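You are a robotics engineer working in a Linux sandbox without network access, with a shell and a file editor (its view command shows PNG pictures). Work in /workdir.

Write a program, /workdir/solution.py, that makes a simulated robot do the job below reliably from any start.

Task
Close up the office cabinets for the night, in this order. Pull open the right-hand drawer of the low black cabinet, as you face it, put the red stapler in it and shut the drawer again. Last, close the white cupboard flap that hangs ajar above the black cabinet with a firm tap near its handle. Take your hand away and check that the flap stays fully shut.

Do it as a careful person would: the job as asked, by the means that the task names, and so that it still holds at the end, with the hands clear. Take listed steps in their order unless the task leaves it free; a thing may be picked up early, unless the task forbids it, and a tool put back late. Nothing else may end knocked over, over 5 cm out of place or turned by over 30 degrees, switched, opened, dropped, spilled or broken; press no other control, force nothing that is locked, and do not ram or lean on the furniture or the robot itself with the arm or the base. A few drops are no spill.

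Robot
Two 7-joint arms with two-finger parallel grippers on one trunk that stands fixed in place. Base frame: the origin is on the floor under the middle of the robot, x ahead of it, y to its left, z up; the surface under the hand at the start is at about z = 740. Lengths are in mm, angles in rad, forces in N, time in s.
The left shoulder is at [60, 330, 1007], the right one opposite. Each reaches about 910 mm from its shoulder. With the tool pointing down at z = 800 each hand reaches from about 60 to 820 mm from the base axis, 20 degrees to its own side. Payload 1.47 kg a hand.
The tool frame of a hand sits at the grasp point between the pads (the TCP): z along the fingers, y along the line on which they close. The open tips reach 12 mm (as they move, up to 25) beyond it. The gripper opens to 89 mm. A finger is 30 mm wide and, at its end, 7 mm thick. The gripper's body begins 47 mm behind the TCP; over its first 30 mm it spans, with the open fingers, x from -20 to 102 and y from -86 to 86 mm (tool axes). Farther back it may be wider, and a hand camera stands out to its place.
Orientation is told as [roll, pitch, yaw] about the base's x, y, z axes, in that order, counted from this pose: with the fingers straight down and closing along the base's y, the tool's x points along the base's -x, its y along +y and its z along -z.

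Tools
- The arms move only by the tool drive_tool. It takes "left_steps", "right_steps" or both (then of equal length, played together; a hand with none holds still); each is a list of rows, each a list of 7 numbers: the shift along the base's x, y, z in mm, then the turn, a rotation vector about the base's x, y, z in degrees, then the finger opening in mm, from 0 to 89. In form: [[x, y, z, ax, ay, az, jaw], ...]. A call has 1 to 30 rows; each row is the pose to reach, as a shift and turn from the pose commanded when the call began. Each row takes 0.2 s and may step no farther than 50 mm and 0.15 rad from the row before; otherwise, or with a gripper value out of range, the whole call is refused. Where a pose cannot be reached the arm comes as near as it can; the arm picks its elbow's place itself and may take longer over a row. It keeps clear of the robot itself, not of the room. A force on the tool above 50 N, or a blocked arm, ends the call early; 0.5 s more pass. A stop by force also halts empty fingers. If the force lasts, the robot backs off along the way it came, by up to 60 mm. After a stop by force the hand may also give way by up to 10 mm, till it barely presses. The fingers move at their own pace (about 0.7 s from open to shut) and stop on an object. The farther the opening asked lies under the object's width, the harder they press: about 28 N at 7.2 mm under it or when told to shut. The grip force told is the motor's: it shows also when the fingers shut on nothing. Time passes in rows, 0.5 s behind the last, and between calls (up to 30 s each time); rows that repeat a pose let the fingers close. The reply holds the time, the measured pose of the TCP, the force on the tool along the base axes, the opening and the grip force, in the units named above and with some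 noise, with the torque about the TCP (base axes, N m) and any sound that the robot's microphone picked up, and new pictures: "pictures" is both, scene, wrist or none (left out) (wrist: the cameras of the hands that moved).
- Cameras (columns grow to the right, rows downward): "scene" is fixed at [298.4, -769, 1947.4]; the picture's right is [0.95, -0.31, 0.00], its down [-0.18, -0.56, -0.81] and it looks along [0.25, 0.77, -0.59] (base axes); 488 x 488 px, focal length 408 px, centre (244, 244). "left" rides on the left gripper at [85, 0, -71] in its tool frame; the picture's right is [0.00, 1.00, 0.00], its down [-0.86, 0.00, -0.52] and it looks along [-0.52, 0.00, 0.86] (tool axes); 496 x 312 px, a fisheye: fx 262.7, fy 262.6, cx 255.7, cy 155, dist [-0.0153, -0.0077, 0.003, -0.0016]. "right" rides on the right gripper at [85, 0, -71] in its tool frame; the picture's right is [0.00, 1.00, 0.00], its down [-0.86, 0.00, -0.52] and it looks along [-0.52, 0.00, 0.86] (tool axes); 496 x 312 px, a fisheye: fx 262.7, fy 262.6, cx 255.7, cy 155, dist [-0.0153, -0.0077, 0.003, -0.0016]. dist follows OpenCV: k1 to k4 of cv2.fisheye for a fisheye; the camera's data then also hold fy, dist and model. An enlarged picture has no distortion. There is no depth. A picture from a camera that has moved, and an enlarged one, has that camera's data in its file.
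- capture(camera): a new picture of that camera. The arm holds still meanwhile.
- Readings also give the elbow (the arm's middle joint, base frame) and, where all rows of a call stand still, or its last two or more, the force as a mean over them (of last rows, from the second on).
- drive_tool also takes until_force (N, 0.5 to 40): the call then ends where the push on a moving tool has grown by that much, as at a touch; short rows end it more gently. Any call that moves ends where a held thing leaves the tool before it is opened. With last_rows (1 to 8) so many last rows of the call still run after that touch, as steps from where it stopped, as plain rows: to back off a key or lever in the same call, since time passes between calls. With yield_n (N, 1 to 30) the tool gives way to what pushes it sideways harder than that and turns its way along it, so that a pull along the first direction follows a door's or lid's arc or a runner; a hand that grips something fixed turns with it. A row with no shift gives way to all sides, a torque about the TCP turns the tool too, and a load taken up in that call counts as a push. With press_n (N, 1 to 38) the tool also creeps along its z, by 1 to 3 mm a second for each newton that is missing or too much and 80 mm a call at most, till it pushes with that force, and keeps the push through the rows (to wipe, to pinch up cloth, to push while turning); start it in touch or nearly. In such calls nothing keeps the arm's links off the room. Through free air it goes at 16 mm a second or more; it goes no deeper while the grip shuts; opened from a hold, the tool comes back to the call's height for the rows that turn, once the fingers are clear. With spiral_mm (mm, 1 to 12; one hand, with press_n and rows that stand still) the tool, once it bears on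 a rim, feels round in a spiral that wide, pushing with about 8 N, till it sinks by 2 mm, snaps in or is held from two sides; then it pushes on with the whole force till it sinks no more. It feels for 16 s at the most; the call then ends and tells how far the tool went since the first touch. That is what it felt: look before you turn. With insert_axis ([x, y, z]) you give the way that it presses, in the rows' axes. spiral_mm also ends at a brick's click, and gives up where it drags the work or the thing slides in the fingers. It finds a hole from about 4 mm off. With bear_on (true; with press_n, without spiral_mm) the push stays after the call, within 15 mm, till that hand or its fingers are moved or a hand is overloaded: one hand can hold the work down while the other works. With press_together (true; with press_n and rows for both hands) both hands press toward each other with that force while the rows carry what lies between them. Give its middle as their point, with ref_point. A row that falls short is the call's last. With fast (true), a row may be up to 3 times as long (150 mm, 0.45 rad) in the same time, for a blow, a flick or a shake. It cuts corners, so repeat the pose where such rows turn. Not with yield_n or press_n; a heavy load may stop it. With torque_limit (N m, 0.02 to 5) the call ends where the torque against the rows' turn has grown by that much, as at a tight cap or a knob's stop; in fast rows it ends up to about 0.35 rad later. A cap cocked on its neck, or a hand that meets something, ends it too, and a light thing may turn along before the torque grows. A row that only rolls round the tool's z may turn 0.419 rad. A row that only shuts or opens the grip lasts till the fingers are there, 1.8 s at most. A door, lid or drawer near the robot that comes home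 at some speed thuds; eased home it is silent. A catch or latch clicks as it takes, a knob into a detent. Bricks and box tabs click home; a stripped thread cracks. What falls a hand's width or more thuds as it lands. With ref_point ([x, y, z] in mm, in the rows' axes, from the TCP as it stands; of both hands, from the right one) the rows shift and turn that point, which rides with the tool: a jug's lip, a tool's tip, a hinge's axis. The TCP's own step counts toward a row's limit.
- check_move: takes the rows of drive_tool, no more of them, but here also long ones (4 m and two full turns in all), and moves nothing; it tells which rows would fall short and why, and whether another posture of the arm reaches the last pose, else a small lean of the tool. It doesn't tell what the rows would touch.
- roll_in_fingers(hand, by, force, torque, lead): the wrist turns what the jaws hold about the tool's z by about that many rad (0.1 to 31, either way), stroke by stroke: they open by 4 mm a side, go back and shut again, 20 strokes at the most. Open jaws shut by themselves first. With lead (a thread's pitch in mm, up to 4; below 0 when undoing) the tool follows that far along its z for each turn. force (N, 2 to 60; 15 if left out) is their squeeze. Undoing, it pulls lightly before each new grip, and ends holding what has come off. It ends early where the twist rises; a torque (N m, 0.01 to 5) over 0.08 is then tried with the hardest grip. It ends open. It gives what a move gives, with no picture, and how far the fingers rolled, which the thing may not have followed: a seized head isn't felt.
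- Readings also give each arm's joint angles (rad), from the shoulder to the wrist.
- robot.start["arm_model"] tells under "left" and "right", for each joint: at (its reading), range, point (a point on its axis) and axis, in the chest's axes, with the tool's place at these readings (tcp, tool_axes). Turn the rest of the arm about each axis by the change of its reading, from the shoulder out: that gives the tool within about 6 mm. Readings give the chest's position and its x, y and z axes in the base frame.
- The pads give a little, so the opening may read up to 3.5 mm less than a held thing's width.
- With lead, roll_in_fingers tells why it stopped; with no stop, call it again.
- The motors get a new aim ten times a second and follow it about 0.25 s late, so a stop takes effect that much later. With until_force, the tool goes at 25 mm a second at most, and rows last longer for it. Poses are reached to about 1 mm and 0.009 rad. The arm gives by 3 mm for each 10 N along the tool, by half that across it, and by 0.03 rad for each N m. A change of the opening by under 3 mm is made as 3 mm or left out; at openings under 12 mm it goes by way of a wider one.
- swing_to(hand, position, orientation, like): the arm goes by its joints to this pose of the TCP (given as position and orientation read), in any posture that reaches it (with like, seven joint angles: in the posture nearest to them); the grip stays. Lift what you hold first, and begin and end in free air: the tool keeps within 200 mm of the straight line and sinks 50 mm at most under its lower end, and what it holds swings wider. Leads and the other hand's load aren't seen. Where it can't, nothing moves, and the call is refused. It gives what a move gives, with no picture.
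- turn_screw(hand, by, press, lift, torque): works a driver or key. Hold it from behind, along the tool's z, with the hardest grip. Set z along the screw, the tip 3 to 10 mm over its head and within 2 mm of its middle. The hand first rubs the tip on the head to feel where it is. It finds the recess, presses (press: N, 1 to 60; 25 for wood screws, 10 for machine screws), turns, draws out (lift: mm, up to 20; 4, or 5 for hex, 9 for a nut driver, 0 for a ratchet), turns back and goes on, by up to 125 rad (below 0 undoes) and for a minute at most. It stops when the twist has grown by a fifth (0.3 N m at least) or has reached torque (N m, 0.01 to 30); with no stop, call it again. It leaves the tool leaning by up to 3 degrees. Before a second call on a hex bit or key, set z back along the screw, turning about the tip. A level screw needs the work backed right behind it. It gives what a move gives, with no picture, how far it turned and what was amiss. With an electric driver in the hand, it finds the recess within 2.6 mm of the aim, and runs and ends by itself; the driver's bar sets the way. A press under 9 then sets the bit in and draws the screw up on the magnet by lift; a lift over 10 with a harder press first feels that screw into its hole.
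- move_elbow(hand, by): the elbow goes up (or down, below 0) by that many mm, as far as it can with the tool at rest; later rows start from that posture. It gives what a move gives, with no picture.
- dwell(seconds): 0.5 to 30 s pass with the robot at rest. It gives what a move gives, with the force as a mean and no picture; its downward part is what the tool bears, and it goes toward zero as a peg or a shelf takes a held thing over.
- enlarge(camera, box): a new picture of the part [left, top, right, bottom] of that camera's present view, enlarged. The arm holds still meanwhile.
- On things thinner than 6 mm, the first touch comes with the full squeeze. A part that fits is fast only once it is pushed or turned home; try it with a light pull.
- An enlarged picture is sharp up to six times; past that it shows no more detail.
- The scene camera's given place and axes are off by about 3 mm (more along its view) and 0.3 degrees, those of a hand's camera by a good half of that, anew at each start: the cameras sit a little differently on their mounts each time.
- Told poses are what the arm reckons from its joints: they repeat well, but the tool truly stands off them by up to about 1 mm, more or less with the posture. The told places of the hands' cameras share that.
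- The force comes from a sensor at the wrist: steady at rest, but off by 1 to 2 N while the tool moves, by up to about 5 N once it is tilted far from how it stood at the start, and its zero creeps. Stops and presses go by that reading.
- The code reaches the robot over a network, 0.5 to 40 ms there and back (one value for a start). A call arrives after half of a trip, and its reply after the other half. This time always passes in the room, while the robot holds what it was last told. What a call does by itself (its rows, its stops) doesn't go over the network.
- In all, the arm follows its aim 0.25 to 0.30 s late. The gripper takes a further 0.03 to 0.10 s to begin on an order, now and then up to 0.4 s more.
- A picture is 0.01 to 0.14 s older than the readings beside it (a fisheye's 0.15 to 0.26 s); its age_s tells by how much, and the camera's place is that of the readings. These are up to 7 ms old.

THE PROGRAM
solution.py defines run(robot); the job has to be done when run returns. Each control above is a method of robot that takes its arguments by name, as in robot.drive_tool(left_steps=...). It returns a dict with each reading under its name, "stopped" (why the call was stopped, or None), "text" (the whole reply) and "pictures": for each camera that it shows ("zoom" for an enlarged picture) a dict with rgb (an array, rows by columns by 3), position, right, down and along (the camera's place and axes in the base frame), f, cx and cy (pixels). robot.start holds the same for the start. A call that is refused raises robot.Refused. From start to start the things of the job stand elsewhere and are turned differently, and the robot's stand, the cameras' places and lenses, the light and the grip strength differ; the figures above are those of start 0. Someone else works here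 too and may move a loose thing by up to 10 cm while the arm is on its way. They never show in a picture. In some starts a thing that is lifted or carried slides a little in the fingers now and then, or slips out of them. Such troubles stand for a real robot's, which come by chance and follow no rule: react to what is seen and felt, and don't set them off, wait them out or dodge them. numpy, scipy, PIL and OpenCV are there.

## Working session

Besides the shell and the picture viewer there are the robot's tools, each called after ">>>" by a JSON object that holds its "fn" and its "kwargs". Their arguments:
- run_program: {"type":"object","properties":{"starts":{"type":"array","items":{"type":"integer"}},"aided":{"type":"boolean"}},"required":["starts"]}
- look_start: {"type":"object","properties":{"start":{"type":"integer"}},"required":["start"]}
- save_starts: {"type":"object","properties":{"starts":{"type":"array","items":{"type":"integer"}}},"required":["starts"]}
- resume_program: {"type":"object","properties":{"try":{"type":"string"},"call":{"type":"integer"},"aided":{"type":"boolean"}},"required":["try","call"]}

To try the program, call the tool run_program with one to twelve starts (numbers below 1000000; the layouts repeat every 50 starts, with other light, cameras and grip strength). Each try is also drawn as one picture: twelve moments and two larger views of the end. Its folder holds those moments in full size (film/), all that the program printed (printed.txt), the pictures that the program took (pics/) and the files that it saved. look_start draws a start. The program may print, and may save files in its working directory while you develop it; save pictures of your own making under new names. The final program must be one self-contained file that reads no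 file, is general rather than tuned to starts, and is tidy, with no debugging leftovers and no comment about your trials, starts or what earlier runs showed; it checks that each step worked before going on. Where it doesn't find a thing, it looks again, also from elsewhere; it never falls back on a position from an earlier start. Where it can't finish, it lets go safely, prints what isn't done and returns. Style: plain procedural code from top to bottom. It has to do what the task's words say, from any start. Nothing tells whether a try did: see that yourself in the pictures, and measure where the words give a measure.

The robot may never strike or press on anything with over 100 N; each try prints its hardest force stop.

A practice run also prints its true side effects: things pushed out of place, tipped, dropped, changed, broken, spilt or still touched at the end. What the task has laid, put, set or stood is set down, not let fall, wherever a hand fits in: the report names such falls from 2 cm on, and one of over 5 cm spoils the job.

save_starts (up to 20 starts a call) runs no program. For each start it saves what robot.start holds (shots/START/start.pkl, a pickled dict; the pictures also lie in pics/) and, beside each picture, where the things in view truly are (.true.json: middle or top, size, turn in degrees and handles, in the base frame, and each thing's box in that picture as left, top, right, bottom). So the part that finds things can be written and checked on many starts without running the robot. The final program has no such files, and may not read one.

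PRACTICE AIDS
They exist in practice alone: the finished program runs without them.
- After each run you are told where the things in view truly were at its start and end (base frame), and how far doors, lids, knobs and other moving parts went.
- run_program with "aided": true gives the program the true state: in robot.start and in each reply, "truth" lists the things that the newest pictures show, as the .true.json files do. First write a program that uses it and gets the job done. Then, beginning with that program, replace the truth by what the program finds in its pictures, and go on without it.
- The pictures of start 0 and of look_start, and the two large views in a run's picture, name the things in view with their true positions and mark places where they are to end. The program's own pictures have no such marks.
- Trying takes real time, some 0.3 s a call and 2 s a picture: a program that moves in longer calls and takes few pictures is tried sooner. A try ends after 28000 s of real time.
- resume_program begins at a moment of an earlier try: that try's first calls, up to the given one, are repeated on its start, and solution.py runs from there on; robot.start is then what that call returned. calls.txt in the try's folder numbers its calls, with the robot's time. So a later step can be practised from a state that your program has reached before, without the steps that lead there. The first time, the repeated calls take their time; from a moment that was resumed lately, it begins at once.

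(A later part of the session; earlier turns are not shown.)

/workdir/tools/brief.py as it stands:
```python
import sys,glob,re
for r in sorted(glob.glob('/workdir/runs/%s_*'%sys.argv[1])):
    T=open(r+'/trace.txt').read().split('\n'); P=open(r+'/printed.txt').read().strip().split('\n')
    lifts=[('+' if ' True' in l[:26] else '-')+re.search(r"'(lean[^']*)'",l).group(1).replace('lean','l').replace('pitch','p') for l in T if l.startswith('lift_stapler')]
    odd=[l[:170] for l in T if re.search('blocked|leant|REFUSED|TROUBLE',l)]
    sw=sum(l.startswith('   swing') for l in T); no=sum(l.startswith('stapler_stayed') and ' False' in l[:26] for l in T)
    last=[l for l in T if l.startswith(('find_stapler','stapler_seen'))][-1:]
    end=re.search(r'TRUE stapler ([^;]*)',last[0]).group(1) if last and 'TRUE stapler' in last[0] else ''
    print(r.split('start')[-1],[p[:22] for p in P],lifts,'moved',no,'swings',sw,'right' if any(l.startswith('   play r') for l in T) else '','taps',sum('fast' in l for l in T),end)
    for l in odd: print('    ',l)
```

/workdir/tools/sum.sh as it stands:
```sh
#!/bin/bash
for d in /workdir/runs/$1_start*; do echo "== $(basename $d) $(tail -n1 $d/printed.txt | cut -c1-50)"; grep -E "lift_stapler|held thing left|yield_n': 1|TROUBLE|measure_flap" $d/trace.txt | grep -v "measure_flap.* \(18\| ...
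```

>>> {"fn": "run_program", "kwargs": {"starts": [748,749,757,774,807,824,810,813,825,830,832,857], "aided": true}}

```text
start 748: the program ran to its end; ended at 122 s after 65 calls; force stops 0; side effects: none; picture: runs/095_start748/film.png
truly, at the start (base frame, mm): right base drawer middle [864.0, 174.0, 841.0], slid to 0.0 (shut 0.0, open 374.0); stapler middle [819.0, 103.0, 971.0], turned -54.0 degrees; right cupboard flap middle [687.0, 285.0, 1580.0], turned to 20.0 degrees (shut 0.0, open 85.0); price list middle [544.0, 375.0, 959.0], turned 39.0 degrees; colour meter middle [442.0, -397.0, 855.0], turned -105.0 degrees; service log middle [283.0, 636.0, 961.0], turned 45.0 degrees; hole punch lever middle [710.0, 252.0, 1013.0], turned to -0.0 degrees (shut 0.0, open 16.0)
truly, at the end (base frame, mm): right base drawer middle [864.0, 174.0, 841.0], slid to -0.0 (shut 0.0, open 374.0); right cupboard flap middle [737.0, 336.0, 1571.0], turned to 0.0 degrees (shut 0.0, open 85.0); mains cable spool middle [417.0, -785.0, 925.0], turned -135.0 degrees
truly, parts that move: right base drawer slides from 0 (shut) to 374 (open) mm: 0 at the start, 0 to 296.2 on the way, -0 at the end; right cupboard flap turns from 0 (shut) to 85 (open) degrees: 20 at the start, 0 to 20 on the way, 0 at the end; hole punch lever turns from 0 (shut) to 16 (open) degrees: -0 at the start, -0 to -0 on the way, -0 at the end; stapler arm turns from 0 (shut) to 9 (open) degrees: -0 at the start, -0 to 0.2 on the way, -0 at the end; middle base drawer slides from 0 (shut) to 374 (open) mm: 0 at the start, 0 to 0 on the way, 0 at the end; right base door turns from 0 (shut) to 100 (open) degrees: 0 at the start, 0 to 0 on the way, 0 at the end
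Done: the stapler is in the shut drawer, and the flap stays shut.

start 749: the program ran to its end; ended at 153 s after 88 calls; force stops 0; side effects: none; picture: runs/095_start749/film.png
truly, at the start (base frame, mm): right base drawer middle [899.0, 138.0, 841.0], slid to 0.0 (shut 0.0, open 374.0); stapler middle [862.0, 37.0, 971.0], turned -71.0 degrees; right cupboard flap middle [722.0, 250.0, 1580.0], turned to 20.0 degrees (shut 0.0, open 85.0); price list middle [580.0, 339.0, 959.0], turned 39.0 degrees; service log middle [318.0, 601.0, 961.0], turned 45.0 degrees; colour meter middle [477.0, -432.0, 855.0], turned -105.0 degrees
truly, at the end (base frame, mm): right base drawer middle [899.0, 138.0, 841.0], slid to 0.0 (shut 0.0, open 374.0); right cupboard flap middle [773.0, 300.0, 1571.0], turned to -0.0 degrees (shut 0.0, open 85.0)
truly, parts that move: right base drawer slides from 0 (shut) to 374 (open) mm: 0 at the start, 0 to 296.3 on the way, 0 at the end; right cupboard flap turns from 0 (shut) to 85 (open) degrees: 20 at the start, -0 to 20 on the way, -0 at the end; stapler arm turns from 0 (shut) to 9 (open) degrees: -0 at the start, -0 to 0.3 on the way, -0 at the end; hole punch lever turns from 0 (shut) to 16 (open) degrees: -0 at the start, -0 to -0 on the way, -0 at the end; middle base drawer slides from 0 (shut) to 374 (open) mm: 0 at the start, 0 to 0 on the way, 0 at the end; right base door turns from 0 (shut) to 100 (open) degrees: 0 at the start, 0 to 0 on the way, 0 at the end
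Done: the stapler is in the shut drawer, and the flap stays shut.

start 757: the program ran to its end; ended at 161 s after 90 calls; force stops 0; side effects: none; picture: runs/095_start757/film.png
truly, at the start (base frame, mm): right base drawer middle [899.0, 138.0, 841.0], slid to 0.0 (shut 0.0, open 374.0); stapler middle [851.0, 21.0, 971.0], turned 68.0 degrees; right cupboard flap middle [722.0, 250.0, 1580.0], turned to 20.0 degrees (shut 0.0, open 85.0); price list middle [580.0, 339.0, 959.0], turned 39.0 degrees; service log middle [318.0, 601.0, 961.0], turned 45.0 degrees; colour meter middle [477.0, -432.0, 855.0], turned -105.0 degrees
truly, at the end (base frame, mm): right base drawer middle [899.0, 138.0, 841.0], slid to 0.0 (shut 0.0, open 374.0); right cupboard flap middle [773.0, 300.0, 1571.0], turned to 0.0 degrees (shut 0.0, open 85.0)
truly, parts that move: right base drawer slides from 0 (shut) to 374 (open) mm: 0 at the start, 0 to 296.2 on the way, 0 at the end; right cupboard flap turns from 0 (shut) to 85 (open) degrees: 20 at the start, 0 to 20 on the way, 0 at the end; stapler arm turns from 0 (shut) to 9 (open) degrees: -0 at the start, -0 to 0.1 on the way, -0 at the end; hole punch lever turns from 0 (shut) to 16 (open) degrees: -0 at the start, -0 to -0 on the way, -0 at the end; middle base drawer slides from 0 (shut) to 374 (open) mm: 0 at the start, 0 to 0 on the way, 0 at the end; right base door turns from 0 (shut) to 100 (open) degrees: 0 at the start, 0 to 0 on the way, 0 at the end
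Done: the stapler is in the shut drawer, and the flap stays shut.

start 774: the program ran to its end; ended at 122 s after 63 calls; force stops 0; side effects: none; picture: runs/095_start774/film.png
truly, at the start (base frame, mm): right base drawer middle [438.0, 734.0, 841.0], slid to 0.0 (shut 0.0, open 374.0); stapler middle [479.0, 595.0, 971.0], turned -150.0 degrees; right cupboard flap middle [234.0, 688.0, 1580.0], turned to 20.0 degrees (shut 0.0, open 85.0); stapler arm middle [478.0, 594.0, 996.0], turned to -0.0 degrees (shut 0.0, open 9.0); hole punch lever middle [274.0, 680.0, 1013.0], turned to -0.0 degrees (shut 0.0, open 16.0)
truly, at the end (base frame, mm): right base drawer middle [438.0, 733.0, 841.0], slid to 0.2 (shut 0.0, open 374.0); right cupboard flap middle [234.0, 759.0, 1571.0], turned to -0.0 degrees (shut 0.0, open 85.0)
truly, parts that move: right base drawer slides from 0 (shut) to 374 (open) mm: 0 at the start, 0 to 298.5 on the way, 0.2 at the end; right cupboard flap turns from 0 (shut) to 85 (open) degrees: 20 at the start, -0 to 20 on the way, -0 at the end; stapler arm turns from 0 (shut) to 9 (open) degrees: -0 at the start, -0 to -0 on the way, -0 at the end; hole punch lever turns from 0 (shut) to 16 (open) degrees: -0 at the start, -0 to -0 on the way, -0 at the end; middle base drawer slides from 0 (shut) to 374 (open) mm: 0 at the start, 0 to 0 on the way, 0 at the end; right base door turns from 0 (shut) to 100 (open) degrees: 0 at the start, 0 to 0 on the way, 0 at the end
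Done: the stapler is in the shut drawer, and the flap stays shut.

start 807: the program ran to its end; ended at 190 s after 113 calls; force stops 0; side effects: none; picture: runs/095_start807/film.png
truly, at the start (base frame, mm): right base drawer middle [899.0, 138.0, 841.0], slid to 0.0 (shut 0.0, open 374.0); stapler middle [851.0, 21.0, 971.0], turned 68.0 degrees; right cupboard flap middle [722.0, 250.0, 1580.0], turned to 20.0 degrees (shut 0.0, open 85.0); price list middle [580.0, 339.0, 959.0], turned 39.0 degrees; service log middle [318.0, 601.0, 961.0], turned 45.0 degrees; colour meter middle [477.0, -432.0, 855.0], turned -105.0 degrees
truly, at the end (base frame, mm): right base drawer middle [689.0, -71.0, 841.0], slid to 296.6 (shut 0.0, open 374.0); stapler middle [908.0, -3.0, 974.0], turned 58.0 degrees; inside of the right base drawer top [735.0, -26.0, 812.0], turned -45.0 degrees; right cupboard flap middle [722.0, 250.0, 1580.0], turned to 20.0 degrees (shut 0.0, open 85.0); hole punch lever middle [745.0, 217.0, 1013.0], turned to -0.0 degrees (shut 0.0, open 16.0); hole punch middle [750.0, 226.0, 974.0], turned -25.0 degrees; price list middle [580.0, 339.0, 959.0], turned 39.0 degrees; stapler arm middle [930.0, -15.0, 973.0], turned to -0.0 degrees (shut 0.0, open 9.0); service log middle [318.0, 601.0, 961.0], turned 45.0 degrees; sealed deionised water bottle middle [997.0, -35.0, 1110.0], turned -75.0 degrees; sealed deionised water bottle middle [1047.0, -102.0, 1110.0], turned -65.0 degrees
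truly, parts that move: right base drawer slides from 0 (shut) to 374 (open) mm: 0 at the start, 0 to 296.6 on the way, 296.6 at the end; right cupboard flap turns from 0 (shut) to 85 (open) degrees: 20 at the start, 20 to 20 on the way, 20 at the end; stapler arm turns from 0 (shut) to 9 (open) degrees: -0 at the start, -0 to 9 on the way, -0 at the end; hole punch lever turns from 0 (shut) to 16 (open) degrees: -0 at the start, -0 to -0 on the way, -0 at the end; middle base drawer slides from 0 (shut) to 374 (open) mm: 0 at the start, 0 to 0 on the way, 0 at the end; right base door turns from 0 (shut) to 100 (open) degrees: 0 at the start, 0 to 0 on the way, 0 at the end
Stopped: no grip within reach brought the stapler into the drawer. Not done: put the stapler in the drawer, shut the drawer, tap the flap shut.

start 824: the program ran to its end; ended at 135 s after 76 calls; force stops 0; side effects: none; picture: runs/095_start824/film.png
truly, at the start (base frame, mm): right base drawer middle [438.0, 734.0, 841.0], slid to 0.0 (shut 0.0, open 374.0); stapler middle [479.0, 595.0, 971.0], turned -150.0 degrees; right cupboard flap middle [234.0, 688.0, 1580.0], turned to 20.0 degrees (shut 0.0, open 85.0); stapler arm middle [478.0, 594.0, 996.0], turned to -0.0 degrees (shut 0.0, open 9.0); hole punch lever middle [274.0, 680.0, 1013.0], turned to -0.0 degrees (shut 0.0, open 16.0)
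truly, at the end (base frame, mm): right base drawer middle [438.0, 734.0, 841.0], slid to 0.0 (shut 0.0, open 374.0); right cupboard flap middle [234.0, 758.0, 1571.0], turned to 0.1 degrees (shut 0.0, open 85.0)
truly, parts that move: right base drawer slides from 0 (shut) to 374 (open) mm: 0 at the start, 0 to 299.6 on the way, 0 at the end; right cupboard flap turns from 0 (shut) to 85 (open) degrees: 20 at the start, 0.1 to 20 on the way, 0.1 at the end; stapler arm turns from 0 (shut) to 9 (open) degrees: -0 at the start, -0 to -0 on the way, -0 at the end; hole punch lever turns from 0 (shut) to 16 (open) degrees: -0 at the start, -0 to -0 on the way, -0 at the end; middle base drawer slides from 0 (shut) to 374 (open) mm: 0 at the start, 0 to 0 on the way, 0 at the end; right base door turns from 0 (shut) to 100 (open) degrees: 0 at the start, 0 to 0 on the way, 0 at the end
Done: the stapler is in the shut drawer, and the flap stays shut.

start 810: the program ran to its end; ended at 183 s after 111 calls; force stops 1, the hardest at 50 N; side effects: none; picture: runs/095_start810/film.png
truly, at the start (base frame, mm): right base drawer middle [864.0, 174.0, 841.0], slid to 0.0 (shut 0.0, open 374.0); stapler middle [841.0, 83.0, 971.0], turned 91.0 degrees; right cupboard flap middle [687.0, 285.0, 1580.0], turned to 20.0 degrees (shut 0.0, open 85.0); price list middle [544.0, 375.0, 959.0], turned 39.0 degrees; colour meter middle [442.0, -397.0, 855.0], turned -105.0 degrees; service log middle [283.0, 636.0, 961.0], turned 45.0 degrees; hole punch lever middle [710.0, 252.0, 1013.0], turned to -0.0 degrees (shut 0.0, open 16.0)
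truly, at the end (base frame, mm): right base drawer middle [864.0, 174.0, 841.0], slid to 0.0 (shut 0.0, open 374.0); right cupboard flap middle [737.0, 336.0, 1571.0], turned to 0.0 degrees (shut 0.0, open 85.0); mains cable spool middle [417.0, -785.0, 925.0], turned -135.0 degrees
truly, parts that move: right base drawer slides from 0 (shut) to 374 (open) mm: 0 at the start, 0 to 297.7 on the way, 0 at the end; right cupboard flap turns from 0 (shut) to 85 (open) degrees: 20 at the start, 0 to 20 on the way, 0 at the end; hole punch lever turns from 0 (shut) to 16 (open) degrees: -0 at the start, -0 to -0 on the way, -0 at the end; stapler arm turns from 0 (shut) to 9 (open) degrees: -0 at the start, -0 to 1.7 on the way, -0 at the end; middle base drawer slides from 0 (shut) to 374 (open) mm: 0 at the start, 0 to 0 on the way, 0 at the end; right base door turns from 0 (shut) to 100 (open) degrees: 0 at the start, 0 to 0 on the way, 0 at the end
Done: the stapler is in the shut drawer, and the flap stays shut.

start 813: the program ran to its end; ended at 172 s after 109 calls; force stops 0; side effects: stapler was dropped, not set down; stapler was let fall 14 cm into its place; picture: runs/095_start813/film.png
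truly, at the start (base frame, mm): right base drawer middle [438.0, 734.0, 841.0], slid to 0.0 (shut 0.0, open 374.0); stapler middle [438.0, 740.0, 971.0], turned -2.0 degrees; right cupboard flap middle [234.0, 688.0, 1580.0], turned to 20.0 degrees (shut 0.0, open 85.0); hole punch lever middle [274.0, 680.0, 1013.0], turned to -0.0 degrees (shut 0.0, open 16.0)
truly, at the end (base frame, mm): right base drawer middle [438.0, 734.0, 841.0], slid to 0.0 (shut 0.0, open 374.0); right cupboard flap middle [234.0, 759.0, 1571.0], turned to -0.0 degrees (shut 0.0, open 85.0)
truly, parts that move: right base drawer slides from 0 (shut) to 374 (open) mm: 0 at the start, 0 to 298.5 on the way, 0 at the end; right cupboard flap turns from 0 (shut) to 85 (open) degrees: 20 at the start, -0 to 20 on the way, -0 at the end; hole punch lever turns from 0 (shut) to 16 (open) degrees: -0 at the start, -0 to -0 on the way, -0 at the end; stapler arm turns from 0 (shut) to 9 (open) degrees: -0 at the start, -0 to 0.5 on the way, -0 at the end; middle base drawer slides from 0 (shut) to 374 (open) mm: 0 at the start, 0 to 0 on the way, 0 at the end; right base door turns from 0 (shut) to 100 (open) degrees: 0 at the start, 0 to 0 on the way, 0 at the end
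The stapler slipped out of the fingers.
Done: the stapler is in the shut drawer, and the flap stays shut.

start 825: the program ran to its end; ended at 153 s after 88 calls; force stops 1, the hardest at 50 N; side effects: none; picture: runs/095_start825/film.png
truly, at the start (base frame, mm): right base drawer middle [899.0, 138.0, 841.0], slid to 0.0 (shut 0.0, open 374.0); stapler middle [902.0, 48.0, 971.0], turned -171.0 degrees; right cupboard flap middle [722.0, 250.0, 1580.0], turned to 20.0 degrees (shut 0.0, open 85.0); price list middle [580.0, 339.0, 959.0], turned 39.0 degrees; service log middle [318.0, 601.0, 961.0], turned 45.0 degrees; colour meter middle [477.0, -432.0, 855.0], turned -105.0 degrees
truly, at the end (base frame, mm): right base drawer middle [899.0, 138.0, 841.0], slid to 0.0 (shut 0.0, open 374.0); right cupboard flap middle [773.0, 300.0, 1571.0], turned to 0.0 degrees (shut 0.0, open 85.0)
truly, parts that move: right base drawer slides from 0 (shut) to 374 (open) mm: 0 at the start, 0 to 296.7 on the way, 0 at the end; right cupboard flap turns from 0 (shut) to 85 (open) degrees: 20 at the start, 0 to 20 on the way, 0 at the end; hole punch lever turns from 0 (shut) to 16 (open) degrees: -0 at the start, -0 to -0 on the way, -0 at the end; stapler arm turns from 0 (shut) to 9 (open) degrees: -0 at the start, -0 to -0 on the way, -0 at the end; middle base drawer slides from 0 (shut) to 374 (open) mm: 0 at the start, 0 to 0 on the way, 0 at the end; right base door turns from 0 (shut) to 100 (open) degrees: 0 at the start, 0 to 0 on the way, 0 at the end
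Done: the stapler is in the shut drawer, and the flap stays shut.

start 830: the program ran to its end; ended at 136 s after 71 calls; force stops 0; side effects: none; picture: runs/095_start830/film.png
truly, at the start (base frame, mm): right base drawer middle [899.0, 138.0, 841.0], slid to 0.0 (shut 0.0, open 374.0); stapler middle [884.0, 57.0, 971.0], turned -165.0 degrees; right cupboard flap middle [722.0, 250.0, 1580.0], turned to 20.0 degrees (shut 0.0, open 85.0); price list middle [580.0, 339.0, 959.0], turned 39.0 degrees; service log middle [318.0, 601.0, 961.0], turned 45.0 degrees; colour meter middle [477.0, -432.0, 855.0], turned -105.0 degrees
truly, at the end (base frame, mm): right base drawer middle [899.0, 138.0, 841.0], slid to 0.0 (shut 0.0, open 374.0); right cupboard flap middle [773.0, 300.0, 1571.0], turned to 0.0 degrees (shut 0.0, open 85.0)
truly, parts that move: right base drawer slides from 0 (shut) to 374 (open) mm: 0 at the start, 0 to 298.6 on the way, 0 at the end; right cupboard flap turns from 0 (shut) to 85 (open) degrees: 20 at the start, 0 to 20 on the way, 0 at the end; hole punch lever turns from 0 (shut) to 16 (open) degrees: -0 at the start, -0 to -0 on the way, -0 at the end; stapler arm turns from 0 (shut) to 9 (open) degrees: -0 at the start, -0 to 2 on the way, -0 at the end; middle base drawer slides from 0 (shut) to 374 (open) mm: 0 at the start, 0 to 0 on the way, 0 at the end; right base door turns from 0 (shut) to 100 (open) degrees: 0 at the start, 0 to 0 on the way, 0 at the end
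Done: the stapler is in the shut drawer, and the flap stays shut.

start 832: the program ran to its end; ended at 173 s after 111 calls; force stops 0; side effects: none; picture: runs/095_start832/film.png
truly, at the start (base frame, mm): right base drawer middle [899.0, 138.0, 841.0], slid to 0.0 (shut 0.0, open 374.0); stapler middle [894.0, 60.0, 971.0], turned 134.0 degrees; right cupboard flap middle [722.0, 250.0, 1580.0], turned to 20.0 degrees (shut 0.0, open 85.0); price list middle [580.0, 339.0, 959.0], turned 39.0 degrees; service log middle [318.0, 601.0, 961.0], turned 45.0 degrees; colour meter middle [477.0, -432.0, 855.0], turned -105.0 degrees
truly, at the end (base frame, mm): right base drawer middle [899.0, 138.0, 841.0], slid to 0.0 (shut 0.0, open 374.0); right cupboard flap middle [773.0, 300.0, 1571.0], turned to -0.0 degrees (shut 0.0, open 85.0)
truly, parts that move: right base drawer slides from 0 (shut) to 374 (open) mm: 0 at the start, 0 to 296.9 on the way, 0 at the end; right cupboard flap turns from 0 (shut) to 85 (open) degrees: 20 at the start, -0 to 20 on the way, -0 at the end; hole punch lever turns from 0 (shut) to 16 (open) degrees: -0 at the start, -0 to -0 on the way, -0 at the end; stapler arm turns from 0 (shut) to 9 (open) degrees: -0 at the start, -0 to 9 on the way, -0 at the end; middle base drawer slides from 0 (shut) to 374 (open) mm: 0 at the start, 0 to 0 on the way, 0 at the end; right base door turns from 0 (shut) to 100 (open) degrees: 0 at the start, 0 to 0 on the way, 0 at the end
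The stapler slipped out of the fingers.
Done: the stapler is in the shut drawer, and the flap stays shut.

start 857: the program ran to its end; ended at 207 s after 135 calls; force stops 1, the hardest at 50 N; side effects: none; picture: runs/095_start857/film.png
truly, at the start (base frame, mm): right base drawer middle [899.0, 138.0, 841.0], slid to 0.0 (shut 0.0, open 374.0); stapler middle [851.0, 21.0, 971.0], turned 68.0 degrees; right cupboard flap middle [722.0, 250.0, 1580.0], turned to 20.0 degrees (shut 0.0, open 85.0); price list middle [580.0, 339.0, 959.0], turned 39.0 degrees; service log middle [318.0, 601.0, 961.0], turned 45.0 degrees; colour meter middle [477.0, -432.0, 855.0], turned -105.0 degrees
truly, at the end (base frame, mm): right base drawer middle [899.0, 138.0, 841.0], slid to 0.0 (shut 0.0, open 374.0); right cupboard flap middle [773.0, 300.0, 1571.0], turned to 0.0 degrees (shut 0.0, open 85.0)
truly, parts that move: right base drawer slides from 0 (shut) to 374 (open) mm: 0 at the start, 0 to 296.7 on the way, 0 at the end; right cupboard flap turns from 0 (shut) to 85 (open) degrees: 20 at the start, -0 to 20 on the way, 0 at the end; stapler arm turns from 0 (shut) to 9 (open) degrees: -0 at the start, -0 to 9 on the way, -0 at the end; hole punch lever turns from 0 (shut) to 16 (open) degrees: -0 at the start, -0 to -0 on the way, -0 at the end; middle base drawer slides from 0 (shut) to 374 (open) mm: 0 at the start, 0 to 0 on the way, 0 at the end; right base door turns from 0 (shut) to 100 (open) degrees: 0 at the start, 0 to 0 on the way, 0 at the end
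The stapler slipped out of the fingers.
Done: the stapler is in the shut drawer, and the flap stays shut.
```

```bash
cd /workdir && python3 tools/brief.py 095; cat tmp/stat_v9.txt
```

```text
748 ['Done: the stapler is i'] ['+l5 p54 h40'] moved 0 swings 2  taps 1 [   1. -105.  812.] h-8 r0 tilt 0
749 ['Done: the stapler is i'] ['+l32 p43 h54', '+l0 p54 h38'] moved 0 swings 3  taps 1 [   1. -105.  812.] h25 r0 tilt 0
757 ['Done: the stapler is i'] ['+l44 p43 h54', '+l5 p72 h36'] moved 0 swings 2  taps 1 [ -42. -103.  812.] h-170 r0 tilt 0
774 ['Done: the stapler is i'] ['+l0 p85 h28'] moved 0 swings 1  taps 1 [  -4. -109.  812.] h-151 r0 tilt 0
807 ['Stopped: no grip withi'] ['-l44 p43 h54', '-l18 p38 h36'] moved 0 swings 6 right taps 0 [105. 114. 954.] h103 r0 tilt 91
810 ['Done: the stapler is i'] ['+l26 p43 h53', '+l0 p54 h31'] moved 1 swings 5  taps 2 [   1. -106.  812.] h-163 r0 tilt 0
813 ['The stapler slipped ou', 'Done: the stapler is i'] ['+l28 p62 h55', '+l1 p72 h30', '+l0 p85 h-115'] moved 0 swings 2  taps 1 [   1. -106.  812.] h35 r0 tilt 0
824 ['Done: the stapler is i'] ['+l1 p72 h30'] moved 1 swings 1  taps 1 [   2. -106.  812.] h-153 r0 tilt 0
825 ['Done: the stapler is i'] ['+l6 p23 h53', '+l0 p54 h30'] moved 0 swings 2  taps 1 [   2. -105.  812.] h-156 r0 tilt 0
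830 ['Done: the stapler is i'] ['+l4 p38 h39'] moved 0 swings 2  taps 2 [   4. -106.  812.] h-150 r0 tilt 0
832 ['The stapler slipped ou', 'Done: the stapler is i'] ['+l28 p38 h52', '+l6 p62 h34', '+l2 p85 h-114'] moved 0 swings 1  taps 1 [-73. -99. 811.] h-155 r0 tilt 91
857 ['The stapler slipped ou', 'Done: the stapler is i'] ['+l44 p43 h54', '-l5 p72 h38', '+l5 p72 h38', '+l17 p54 h-107'] moved 0 swings 1  taps 1 [ -9. -89. 811.] h-160 r0 tilt 91
50 layouts
('34A', (27, 315, -104), 'no grip within reach brought the stapler into the drawer', 12, ['q6 0.42'])
('21B', (82, 146, -42), 'no grip within reach brought the stapler into the drawer', 10, ['q6 0.39'])
```

```bash
cd /workdir; cat tmp/stat_v9.txt; echo == 813; sed -n 13,60p runs/095_start813/trace.txt | sed -e 's/; handle.*//' -e "s/'punch.*')//" -e 's/ q \[[^]]*\]//' | grep -v stapler_seen | cut -c1-190
```

```text
50 layouts
('34A', (27, 315, -104), 'no grip within reach brought the stapler into the drawer', 12, ['q6 0.42'])
('21B', (82, 146, -42), 'no grip within reach brought the stapler into the drawer', 10, ['q6 0.39'])
('32B', (63, 198, 169), 'no grip within reach brought the stapler into the drawer', 8, ['q6 0.39'])
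('37B', (116, 130, -65), 'no grip within reach brought the stapler into the drawer', 8, ['q6 0.39'])
('49B', (55, 204, -19), 'no grip within reach brought the stapler into the drawer', 8, ['q6 0.39'])
295 of 300 [  0   5 134 161]
== 813
   swing l t44 [ -90. -100. 1190.] asked [-0.07 -1.22  0.11  2.66 -0.7   0.98  0.98]  
   play l t45 n1 [ -90. -100. 1189.] miss 1 F [-0.  -0.3  0.1] T [0.07 0.02 0.04] w 88.9   
find_stapler #2  ('[  2. 209. 955.] h-1 r0',  TRUE stapler [  3. 214. 955.] h-2 r0 tilt 0
   play l t54 n10 [  -7.  168. 1104.] miss 1 F [-0.1 -0.2  0.3] T [0.02 0.01 0.  ] w 80.0   
stapler_stayed #3 True [  2. 213. 955.] h-1 r0 TRUE stapler [  3. 214. 955.] h-2 r0 tilt 0
   play l t58 n2 [  -5.  189. 1049.] miss 1 F [-0.3 -0.3 -0.2] T [ 0.08 -0.02  0.  ] w 80.0 {'until_force': 4}  
stapler_stayed #4 True [  2. 213. 955.] h-2 r0 TRUE stapler [  3. 214. 955.] h-2 r0 tilt 0
   play l t61 n2 [   0.  210. 1010.] miss 1 F [-0.4 -0.3  0.4] T [ 0.04 -0.01 -0.01] w 80.0 {'until_force': 4}  
stapler_stayed #5 True [  2. 214. 955.] h-2 r0 TRUE stapler [  3. 214. 955.] h-2 r0 tilt 0
   play l t64 n3 [   1.  209. 1010.] miss 0 F [-0.3  0.2  0.4] T [ 0.01 -0.01 -0.02] w 36.3   
stapler_stayed #6 True [  3. 217. 955.] h-6 r0 TRUE stapler [  3. 214. 955.] h-2 r0 tilt 0
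   play l t66 n1 [   0.  209. 1022.] miss 0 F [-0.4  0.  -2.4] T [ 0.03  0.   -0.02] w 36.3   
lift_stapler #7 True (36.3, 27.4, 'lean28 pitch62 h55') TRUE stapler [  3. 214. 967.] h-2 r0 tilt 0
   play l t70 n10 [ -13.   73. 1022.] miss 1 F [-0.3  0.3 -2.1] T [-0.05  0.01 -0.02] w 36.3   
   play l t71 n20 [ -12.   74. 1011.] miss 184 F [ 0.6  0.8 -0.3] T [-0.14  0.04  0.01] w 35.9 {'until_force': 4} stopped in row 3 (left hand): the force on the tool changed by as much as wa
   play l t73 n3 [ -12.   74. 1010.] miss 1 F [-0.4  0.3  0.2] T [-0.03 -0.04 -0.03] w 80.0   
   play l t74 n3 [   4.   39. 1103.] miss 1 F [-0.8  0.2  0. ] T [-0.01 -0.07 -0.05] w 80.0   
   play l t76 n8 [ -90. -100. 1189.] miss 1 F [-0.5  0.8 -0.5] T [ 0.06 -0.06 -0.09] w 88.9   
   swing l t77 [ -90. -100. 1189.] asked [-0.07 -1.22  0.11  2.66 -0.7   0.98  0.98]  
   play l t78 n1 [ -90. -100. 1190.] miss 0 F [-0.3  0.4 -0.5] T [ 0.07 -0.05 -0.04] w 88.9   
find_stapler #8  ('[-15.  77. 955.] h36 r0',  TRUE stapler [-14.  79. 955.] h37 r0 tilt 0
   play l t81 n6 [ -23.   71. 1085.] miss 1 F [ 0.   0.  -0.1] T [0.02 0.01 0.03] w 80.0   
stapler_stayed #9 True [-15.  79. 955.] h36 r0 TRUE stapler [-14.  79. 955.] h37 r0 tilt 0
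   play l t85 n2 [ -14.   80. 1028.] miss 0 F [-0.3  0.2 -0.1] T [-0.01 -0.03  0.01] w 80.0 {'until_force': 4}  
stapler_stayed #10 True [-14.  79. 955.] h36 r0 TRUE stapler [-14.  79. 955.] h37 r0 tilt 0
   play l t88 n2 [ -3.  88. 985.] miss 1 F [-0.4 -0.1 -0.7] T [ 0.05 -0.06  0.01] w 80.0 {'until_force': 4}  
stapler_stayed #11 True [-14.  80. 955.] h36 r0 TRUE stapler [-14.  79. 955.] h37 r0 tilt 0
   play l t91 n3 [ -3.  88. 985.] miss 0 F [ 0.1 -0.  -0.5] T [ 0.02 -0.02  0.04] w 37.8   
stapler_stayed #12 True [-15.  80. 955.] h36 r0 TRUE stapler [-14.  80. 955.] h37 r0 tilt 0
   play l t93 n1 [ -2.  88. 997.] miss 1 F [-0.2  0.1 -2.7] T [ 0.02 -0.03  0.01] w 37.8   
lift_stapler #13 True (37.8, 27.7, 'lean1 pitch72 h30') TRUE stapler [-13.  80. 967.] h37 r0 tilt 0
   play l t96 n12 [ 12. -97. 978.] miss 56 F [-0.5 -0.5 -0.2] T [ 0.1  -0.07  0.02] w 0.0  stopped in row 10 (left hand): the held thing left the tool; the commanded pose is now the measured
   play l t98 n3 [ 12. -97. 978.] miss 0 F [-0.2 -0.1 -0.4] T [ 0.04 -0.03  0.02] w 79.6   
   play l t100 n4 [  -7. -112. 1077.] miss 1 F [-0.1 -0.1 -0.4] T [ 0.05 -0.03  0.02] w 79.6   
   play l t101 n6 [ -90. -100. 1190.] miss 0 F [-0.1  0.4 -0.6] T [ 0.1  -0.04 -0.04] w 88.9   
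   play l t102 n1 [ -90. -100. 1190.] miss 0 F [-0.2  0.5 -0.5] T [ 0.07 -0.05 -0.05] w 88.9   
find_stapler #14  ('[ -4. -89. 812.] h35 r0',  TRUE stapler [ -1. -88. 812.] h35 r0 tilt 0
   play l t106 n8 [  3. -84. 943.] miss 1 F [-0.3  0.1 -0.5] T [ 0.01 -0.03  0.01] w 79.6   
stapler_stayed #15 True [ -2. -88. 812.] h34 r0 TRUE stapler [ -1. -88. 812.] h35 r0 tilt 0
   play l t110 n2 [  7. -82. 885.] miss 0 F [ 0.1  0.1 -0.1] T [0.   0.01 0.01] w 79.6 {'until_force': 4}  
stapler_stayed #16 True [ -2. -88. 812.] h34 r0 TRUE stapler [ -1. -88. 812.] h35 r0 tilt 0
   play l t113 n2 [ 11. -80. 839.] miss 1 F [-0.4 -0.1 -0.6] T [ 0.03 -0.05  0.01] w 79.6 {'until_force': 4}  
stapler_stayed #17 True [ -2. -88. 812.] h34 r0 TRUE stapler [ -1. -88. 812.] h35 r0 tilt 0
   play l t116 n3 [ 11. -80. 840.] miss 0 F [-0.1  0.3 -0.4] T [ 0.02 -0.02 -0.05] w 37.8   
stapler_stayed #18 True [ -2. -88. 812.] h34 r0 TRUE stapler [ -1. -88. 812.] h34 r0 tilt 0
```

```bash
cd /workdir && echo == 807; sed -n 13,48p runs/095_start807/trace.txt | sed -e 's/; handle.*//' -e "s/'punch.*')//" -e 's/ q \[[^]]*\]//' | grep -v -e stapler_seen -e swing | cut -c1-190
```

```text
== 807
   play l t43 n6 [ -90.  -99. 1190.] miss 1 F [ 0.7 -0.  -0.2] T [0.05 0.   0.1 ] w 88.9   
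   play l t44 n1 [ -90. -100. 1190.] miss 1 F [ 0.6 -0.1 -0.1] T [0.03 0.03 0.07] w 88.9   
find_stapler #2  ('[ 47.  89. 955.] h113 r0',  TRUE stapler [ 48.  91. 955.] h113 r0 tilt 0
   play l t50 n14 [ -19.   85. 1086.] miss 1 F [ 0.4  0.8 -0.2] T [-0.06  0.08 -0.06] w 80.1   
stapler_stayed #3 True [ 46.  90. 955.] h112 r0 TRUE stapler [ 48.  91. 955.] h113 r0 tilt 0
   play l t54 n2 [   7.   87. 1040.] miss 1 F [ 0.4  0.5 -0.1] T [-0.03  0.05 -0.03] w 80.1 {'until_force': 4}  
stapler_stayed #4 True [ 46.  90. 955.] h112 r0 TRUE stapler [ 48.  91. 955.] h113 r0 tilt 0
   play l t58 n2 [  39.   90. 1008.] miss 0 F [0.1 0.7 0. ] T [-0.05  0.06 -0.07] w 80.1 {'until_force': 4}  
stapler_stayed #5 True [ 44.  89. 955.] h113 r0 TRUE stapler [ 48.  91. 955.] h113 r0 tilt 0
   play l t60 n3 [  39.   90. 1008.] miss 1 F [ 0.1  0.9 -0.2] T [-0.17  0.03 -0.01] w 38.0   
stapler_stayed #6 True [ 49.  92. 955.] h112 r0 TRUE stapler [ 49.  93. 955.] h113 r0 tilt 3
   play l t62 n1 [  39.   90. 1023.] miss 3 F [0.2 0.4 0.6] T [ 0.    0.07 -0.02] w 36.9   
lift_stapler #7 False (0.0, 19.8, 'lean44 pitch43 h54') TRUE stapler [ 90. 103. 954.] h107 r0 tilt 91
   play l t65 n3 [  39.   91. 1021.] miss 0 F [ 0.1  0.4 -0.2] T [-0.04  0.02 -0.04] w 79.6   
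   play l t67 n3 [ -19.   88. 1099.] miss 1 F [0.5 0.8 0.4] T [-0.02  0.12 -0.09] w 79.6   
   play l t70 n14 [ -91. -100. 1190.] miss 1 F [ 0.3 -0.1 -0.2] T [ 0.02 -0.02  0.05] w 88.9   
   play l t71 n1 [ -89. -100. 1189.] miss 2 F [ 0.6 -0.  -0.1] T [0.   0.03 0.05] w 88.9   
find_stapler #8  ('[ 79. 102. 974.] h104 r90',  TRUE stapler [ 90. 103. 954.] h107 r0 tilt 91
   play l t75 n4 [ -20.   -0. 1141.] miss 1 F [ 0.6  0.2 -0.1] T [0.02 0.04 0.06] w 88.9   
   play l t79 n2 [  50.    0. 1139.] miss 1 F [ 0.4 -0.1 -0.3] T [ 0.02 -0.02  0.07] w 88.9   
   play l t87 n26 [-540.  -58. 1230.] miss 1 F [ 0.4 -0.1  0. ] T [ 0.03  0.02 -0.01] w 88.9   
   play r t92 n18 [ -90.  -99. 1190.] miss 1 F [1.2 1.1 1.4] T [0.01 0.32 0.  ] w 88.9   
   play r t95 n1 [ -90. -100. 1189.] miss 1 F [1.3 1.1 1.4] T [0.02 0.33 0.02] w 88.9   
find_stapler #11  ('[ 84. 106. 974.] h104 r90',  TRUE stapler [ 90. 103. 954.] h107 r0 tilt 91
   play r t100 n7 [ 104.    3. 1065.] miss 2 F [1.2 1.2 2.1] T [-0.08  0.36  0.11] w 80.1   
stapler_stayed #12 True [ 77. 101. 974.] h106 r90 TRUE stapler [ 90. 103. 954.] h107 r0 tilt 91
   play r t103 n2 [ 107.   26. 1019.] miss 0 F [1.2 0.3 2. ] T [-0.06  0.32  0.12] w 80.1 {'until_force': 4}  
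stapler_stayed #13 True [ 77. 100. 974.] h107 r90 TRUE stapler [ 90. 103. 954.] h107 r0 tilt 91
   play r t106 n2 [113.  60. 992.] miss 0 F [1.7 0.6 1.5] T [-0.01  0.31  0.16] w 80.1 {'until_force': 4}  
```

```bash
cd /workdir && for r in $(grep -l "slipped" runs/0[5-9]*/printed.txt | xargs -n1 dirname); do [ -f $r/trace.txt ] || continue; echo == $r; grep -E "^(lift_stapler|find_stapler)|held thing left" $r/trace.txt | sed -e 's/; handle.*//' -e "s/'punch.*')//" -e 's/array([^)]*),\? \?//g' -e 's/ F \[.*stopped in/ /' -e 's/(left hand).*//' | awk '/row/{f=1} f' | cut -c1-130 | head -7; done; sed -n 61,72p runs/095_start813/trace.txt | sed -e 's/; handle.*//' -e 's/ q \[[^]]*\]//' | cut -c1-170
```

```text
== runs/073_start454
== runs/083_start604
   play l t74 n15 [ 11. -94. 935.] miss 11  row 15 
find_stapler #11  ('[  -8. -105.  812.] h38 r0',  
lift_stapler #16 True (36.8, 27.8, 'lean0 pitch85 h-115') 
find_stapler #18  ('[ -82. -109.  812.] h37 r0',  
== runs/094_start737
   play l t97 n12 [ -12. -115.  943.] miss 21  row 11 
find_stapler #14  ('[ 23. -81. 812.] h-137 r0',  TRUE stapler [ 24. -80. 812.] h-138 r0 tilt 0
lift_stapler #18 False (38.0, 28.0, 'lean0 pitch72 h-125') TRUE stapler [ 23. -79. 812.] h-138 r0 tilt 0
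find_stapler #19  ('[ 21. -79. 812.] h-138 r0',  TRUE stapler [ 23. -79. 812.] h-138 r0 tilt 0
lift_stapler #23 False (38.0, 28.6, 'lean0 pitch72 h-124') TRUE stapler [ 21. -77. 812.] h-139 r0 tilt 0
find_stapler #24  ('[ 20. -78. 812.] h-138 r0',  TRUE stapler [ 21. -77. 812.] h-139 r0 tilt 0
lift_stapler #29 True (38.0, 27.7, 'lean1 pitch62 h-114') TRUE stapler [ 21. -75. 823.] h-139 r0 tilt 0
== runs/094_start746
   play l t66 n14 [  9. -94. 931.] miss 1  row 14 
find_stapler #8  ('[ -12. -103.  812.] h51 r0',  TRUE stapler [ -13. -101.  812.] h51 r0 tilt 0
lift_stapler #16 True (37.8, 27.6, 'lean1 pitch72 h-113') TRUE stapler [-58. -95. 824.] h67 r0 tilt 0
find_stapler #17  ('[   0. -110.  812.] h38 r0',  TRUE stapler [  -1. -109.  812.] h38 r0 tilt 0
== runs/095_start813
   play l t96 n12 [ 12. -97. 978.] miss 56  row 10 
find_stapler #14  ('[ -4. -89. 812.] h35 r0',  TRUE stapler [ -1. -88. 812.] h35 r0 tilt 0
lift_stapler #19 True (37.8, 27.8, 'lean0 pitch85 h-115') TRUE stapler [ -2. -88. 824.] h34 r0 tilt 0
find_stapler #20  ('[  -2. -106.  812.] h35 r0',  TRUE stapler [   1. -106.  812.] h35 r0 tilt 0
== runs/095_start832
   play l t93 n12 [ -14. -113.  992.] miss 66  row 9 
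find_stapler #14  ('[  18. -105.  831.] h-159 r-90',  TRUE stapler [  23. -120.  811.] h-158 r0 tilt 91
lift_stapler #19 True (46.8, 28.1, 'lean2 pitch85 h-114') TRUE stapler [  23. -122.  823.] h-158 r0 tilt 91
find_stapler #21  ('[-79. -84. 831.] h-155 r-90',  TRUE stapler [-73. -99. 811.] h-155 r0 tilt 91
== runs/095_start857
   play l t127 n12 [ -55. -109.  938.] miss 8  row 12 
find_stapler #21  ('[-42. -52. 831.] h30 r-90',  TRUE stapler [-51. -40. 811.] h-163 r0 tilt 91
lift_stapler #26 True (52.8, 23.1, 'lean17 pitch54 h-107') TRUE stapler [-55. -32. 821.] h-156 r0 tilt 92
find_stapler #27  ('[  -5. -104.  831.] h-160 r90',  TRUE stapler [ -9. -89. 811.] h-160 r0 tilt 91
   play l t117 n1 [ 10. -80. 851.] miss 1 F [-0.4 -0.6 -2.9] T [ 0.09 -0.04  0.01] w 37.8   
lift_stapler #19 True (37.8, 27.8, 'lean0 pitch85 h-115') TRUE stapler [ -2. -88. 824.] h34 r0 tilt 0
   play l t119 n2 [ 12. -98. 852.] miss 0 F [ 0.1  0.1 -2.6] T [0.01 0.01 0.01] w 37.8   
   play l t121 n3 [ 13. -98. 841.] miss 14 F [-0.1 -0.1 -2.6] T [ 0.04 -0.02  0.01] w 37.8 {'until_force': 4} stopped in row 3 (left hand): the force on the tool changed 
   play l t122 n3 [ 12. -98. 841.] miss 1 F [-0.  -0.1 -0.4] T [0.03 0.   0.01] w 80.3   
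   play l t124 n4 [   6. -102.  944.] miss 0 F [-0.5 -0.5 -0.2] T [ 0.06 -0.05  0.01] w 80.3   
   play l t126 n8 [ -90.  -99. 1189.] miss 1 F [-0.4 -0.2 -0.8] T [ 0.16 -0.1  -0.01] w 88.5   
   play l t127 n1 [ -89. -101. 1190.] miss 1 F [ 0.   0.  -0.6] T [ 0.11 -0.03  0.02] w 88.5   
stapler_seen #20 True [  -2. -106.  812.] h35 r0 TRUE stapler [   1. -106.  812.] h35 r0 tilt 0
find_stapler #20  ('[  -2. -106.  812.] h35 r0', 'punch', '[-166.  163.  955.] h19 r0') TRUE stapler [   1. -106.  812.] h35 r0 tilt 0
   play l t129 n1 [ -90. -100. 1191.] miss 1 F [-0.4  0.   0. ] T [ 0.06 -0.01 -0.01] w 88.5   
   play l t133 n11 [ -78. -348.  887.] miss 1 F [-0.1  0.4  0.6] T [-0.02  0.04 -0.03] w 37.4   
```

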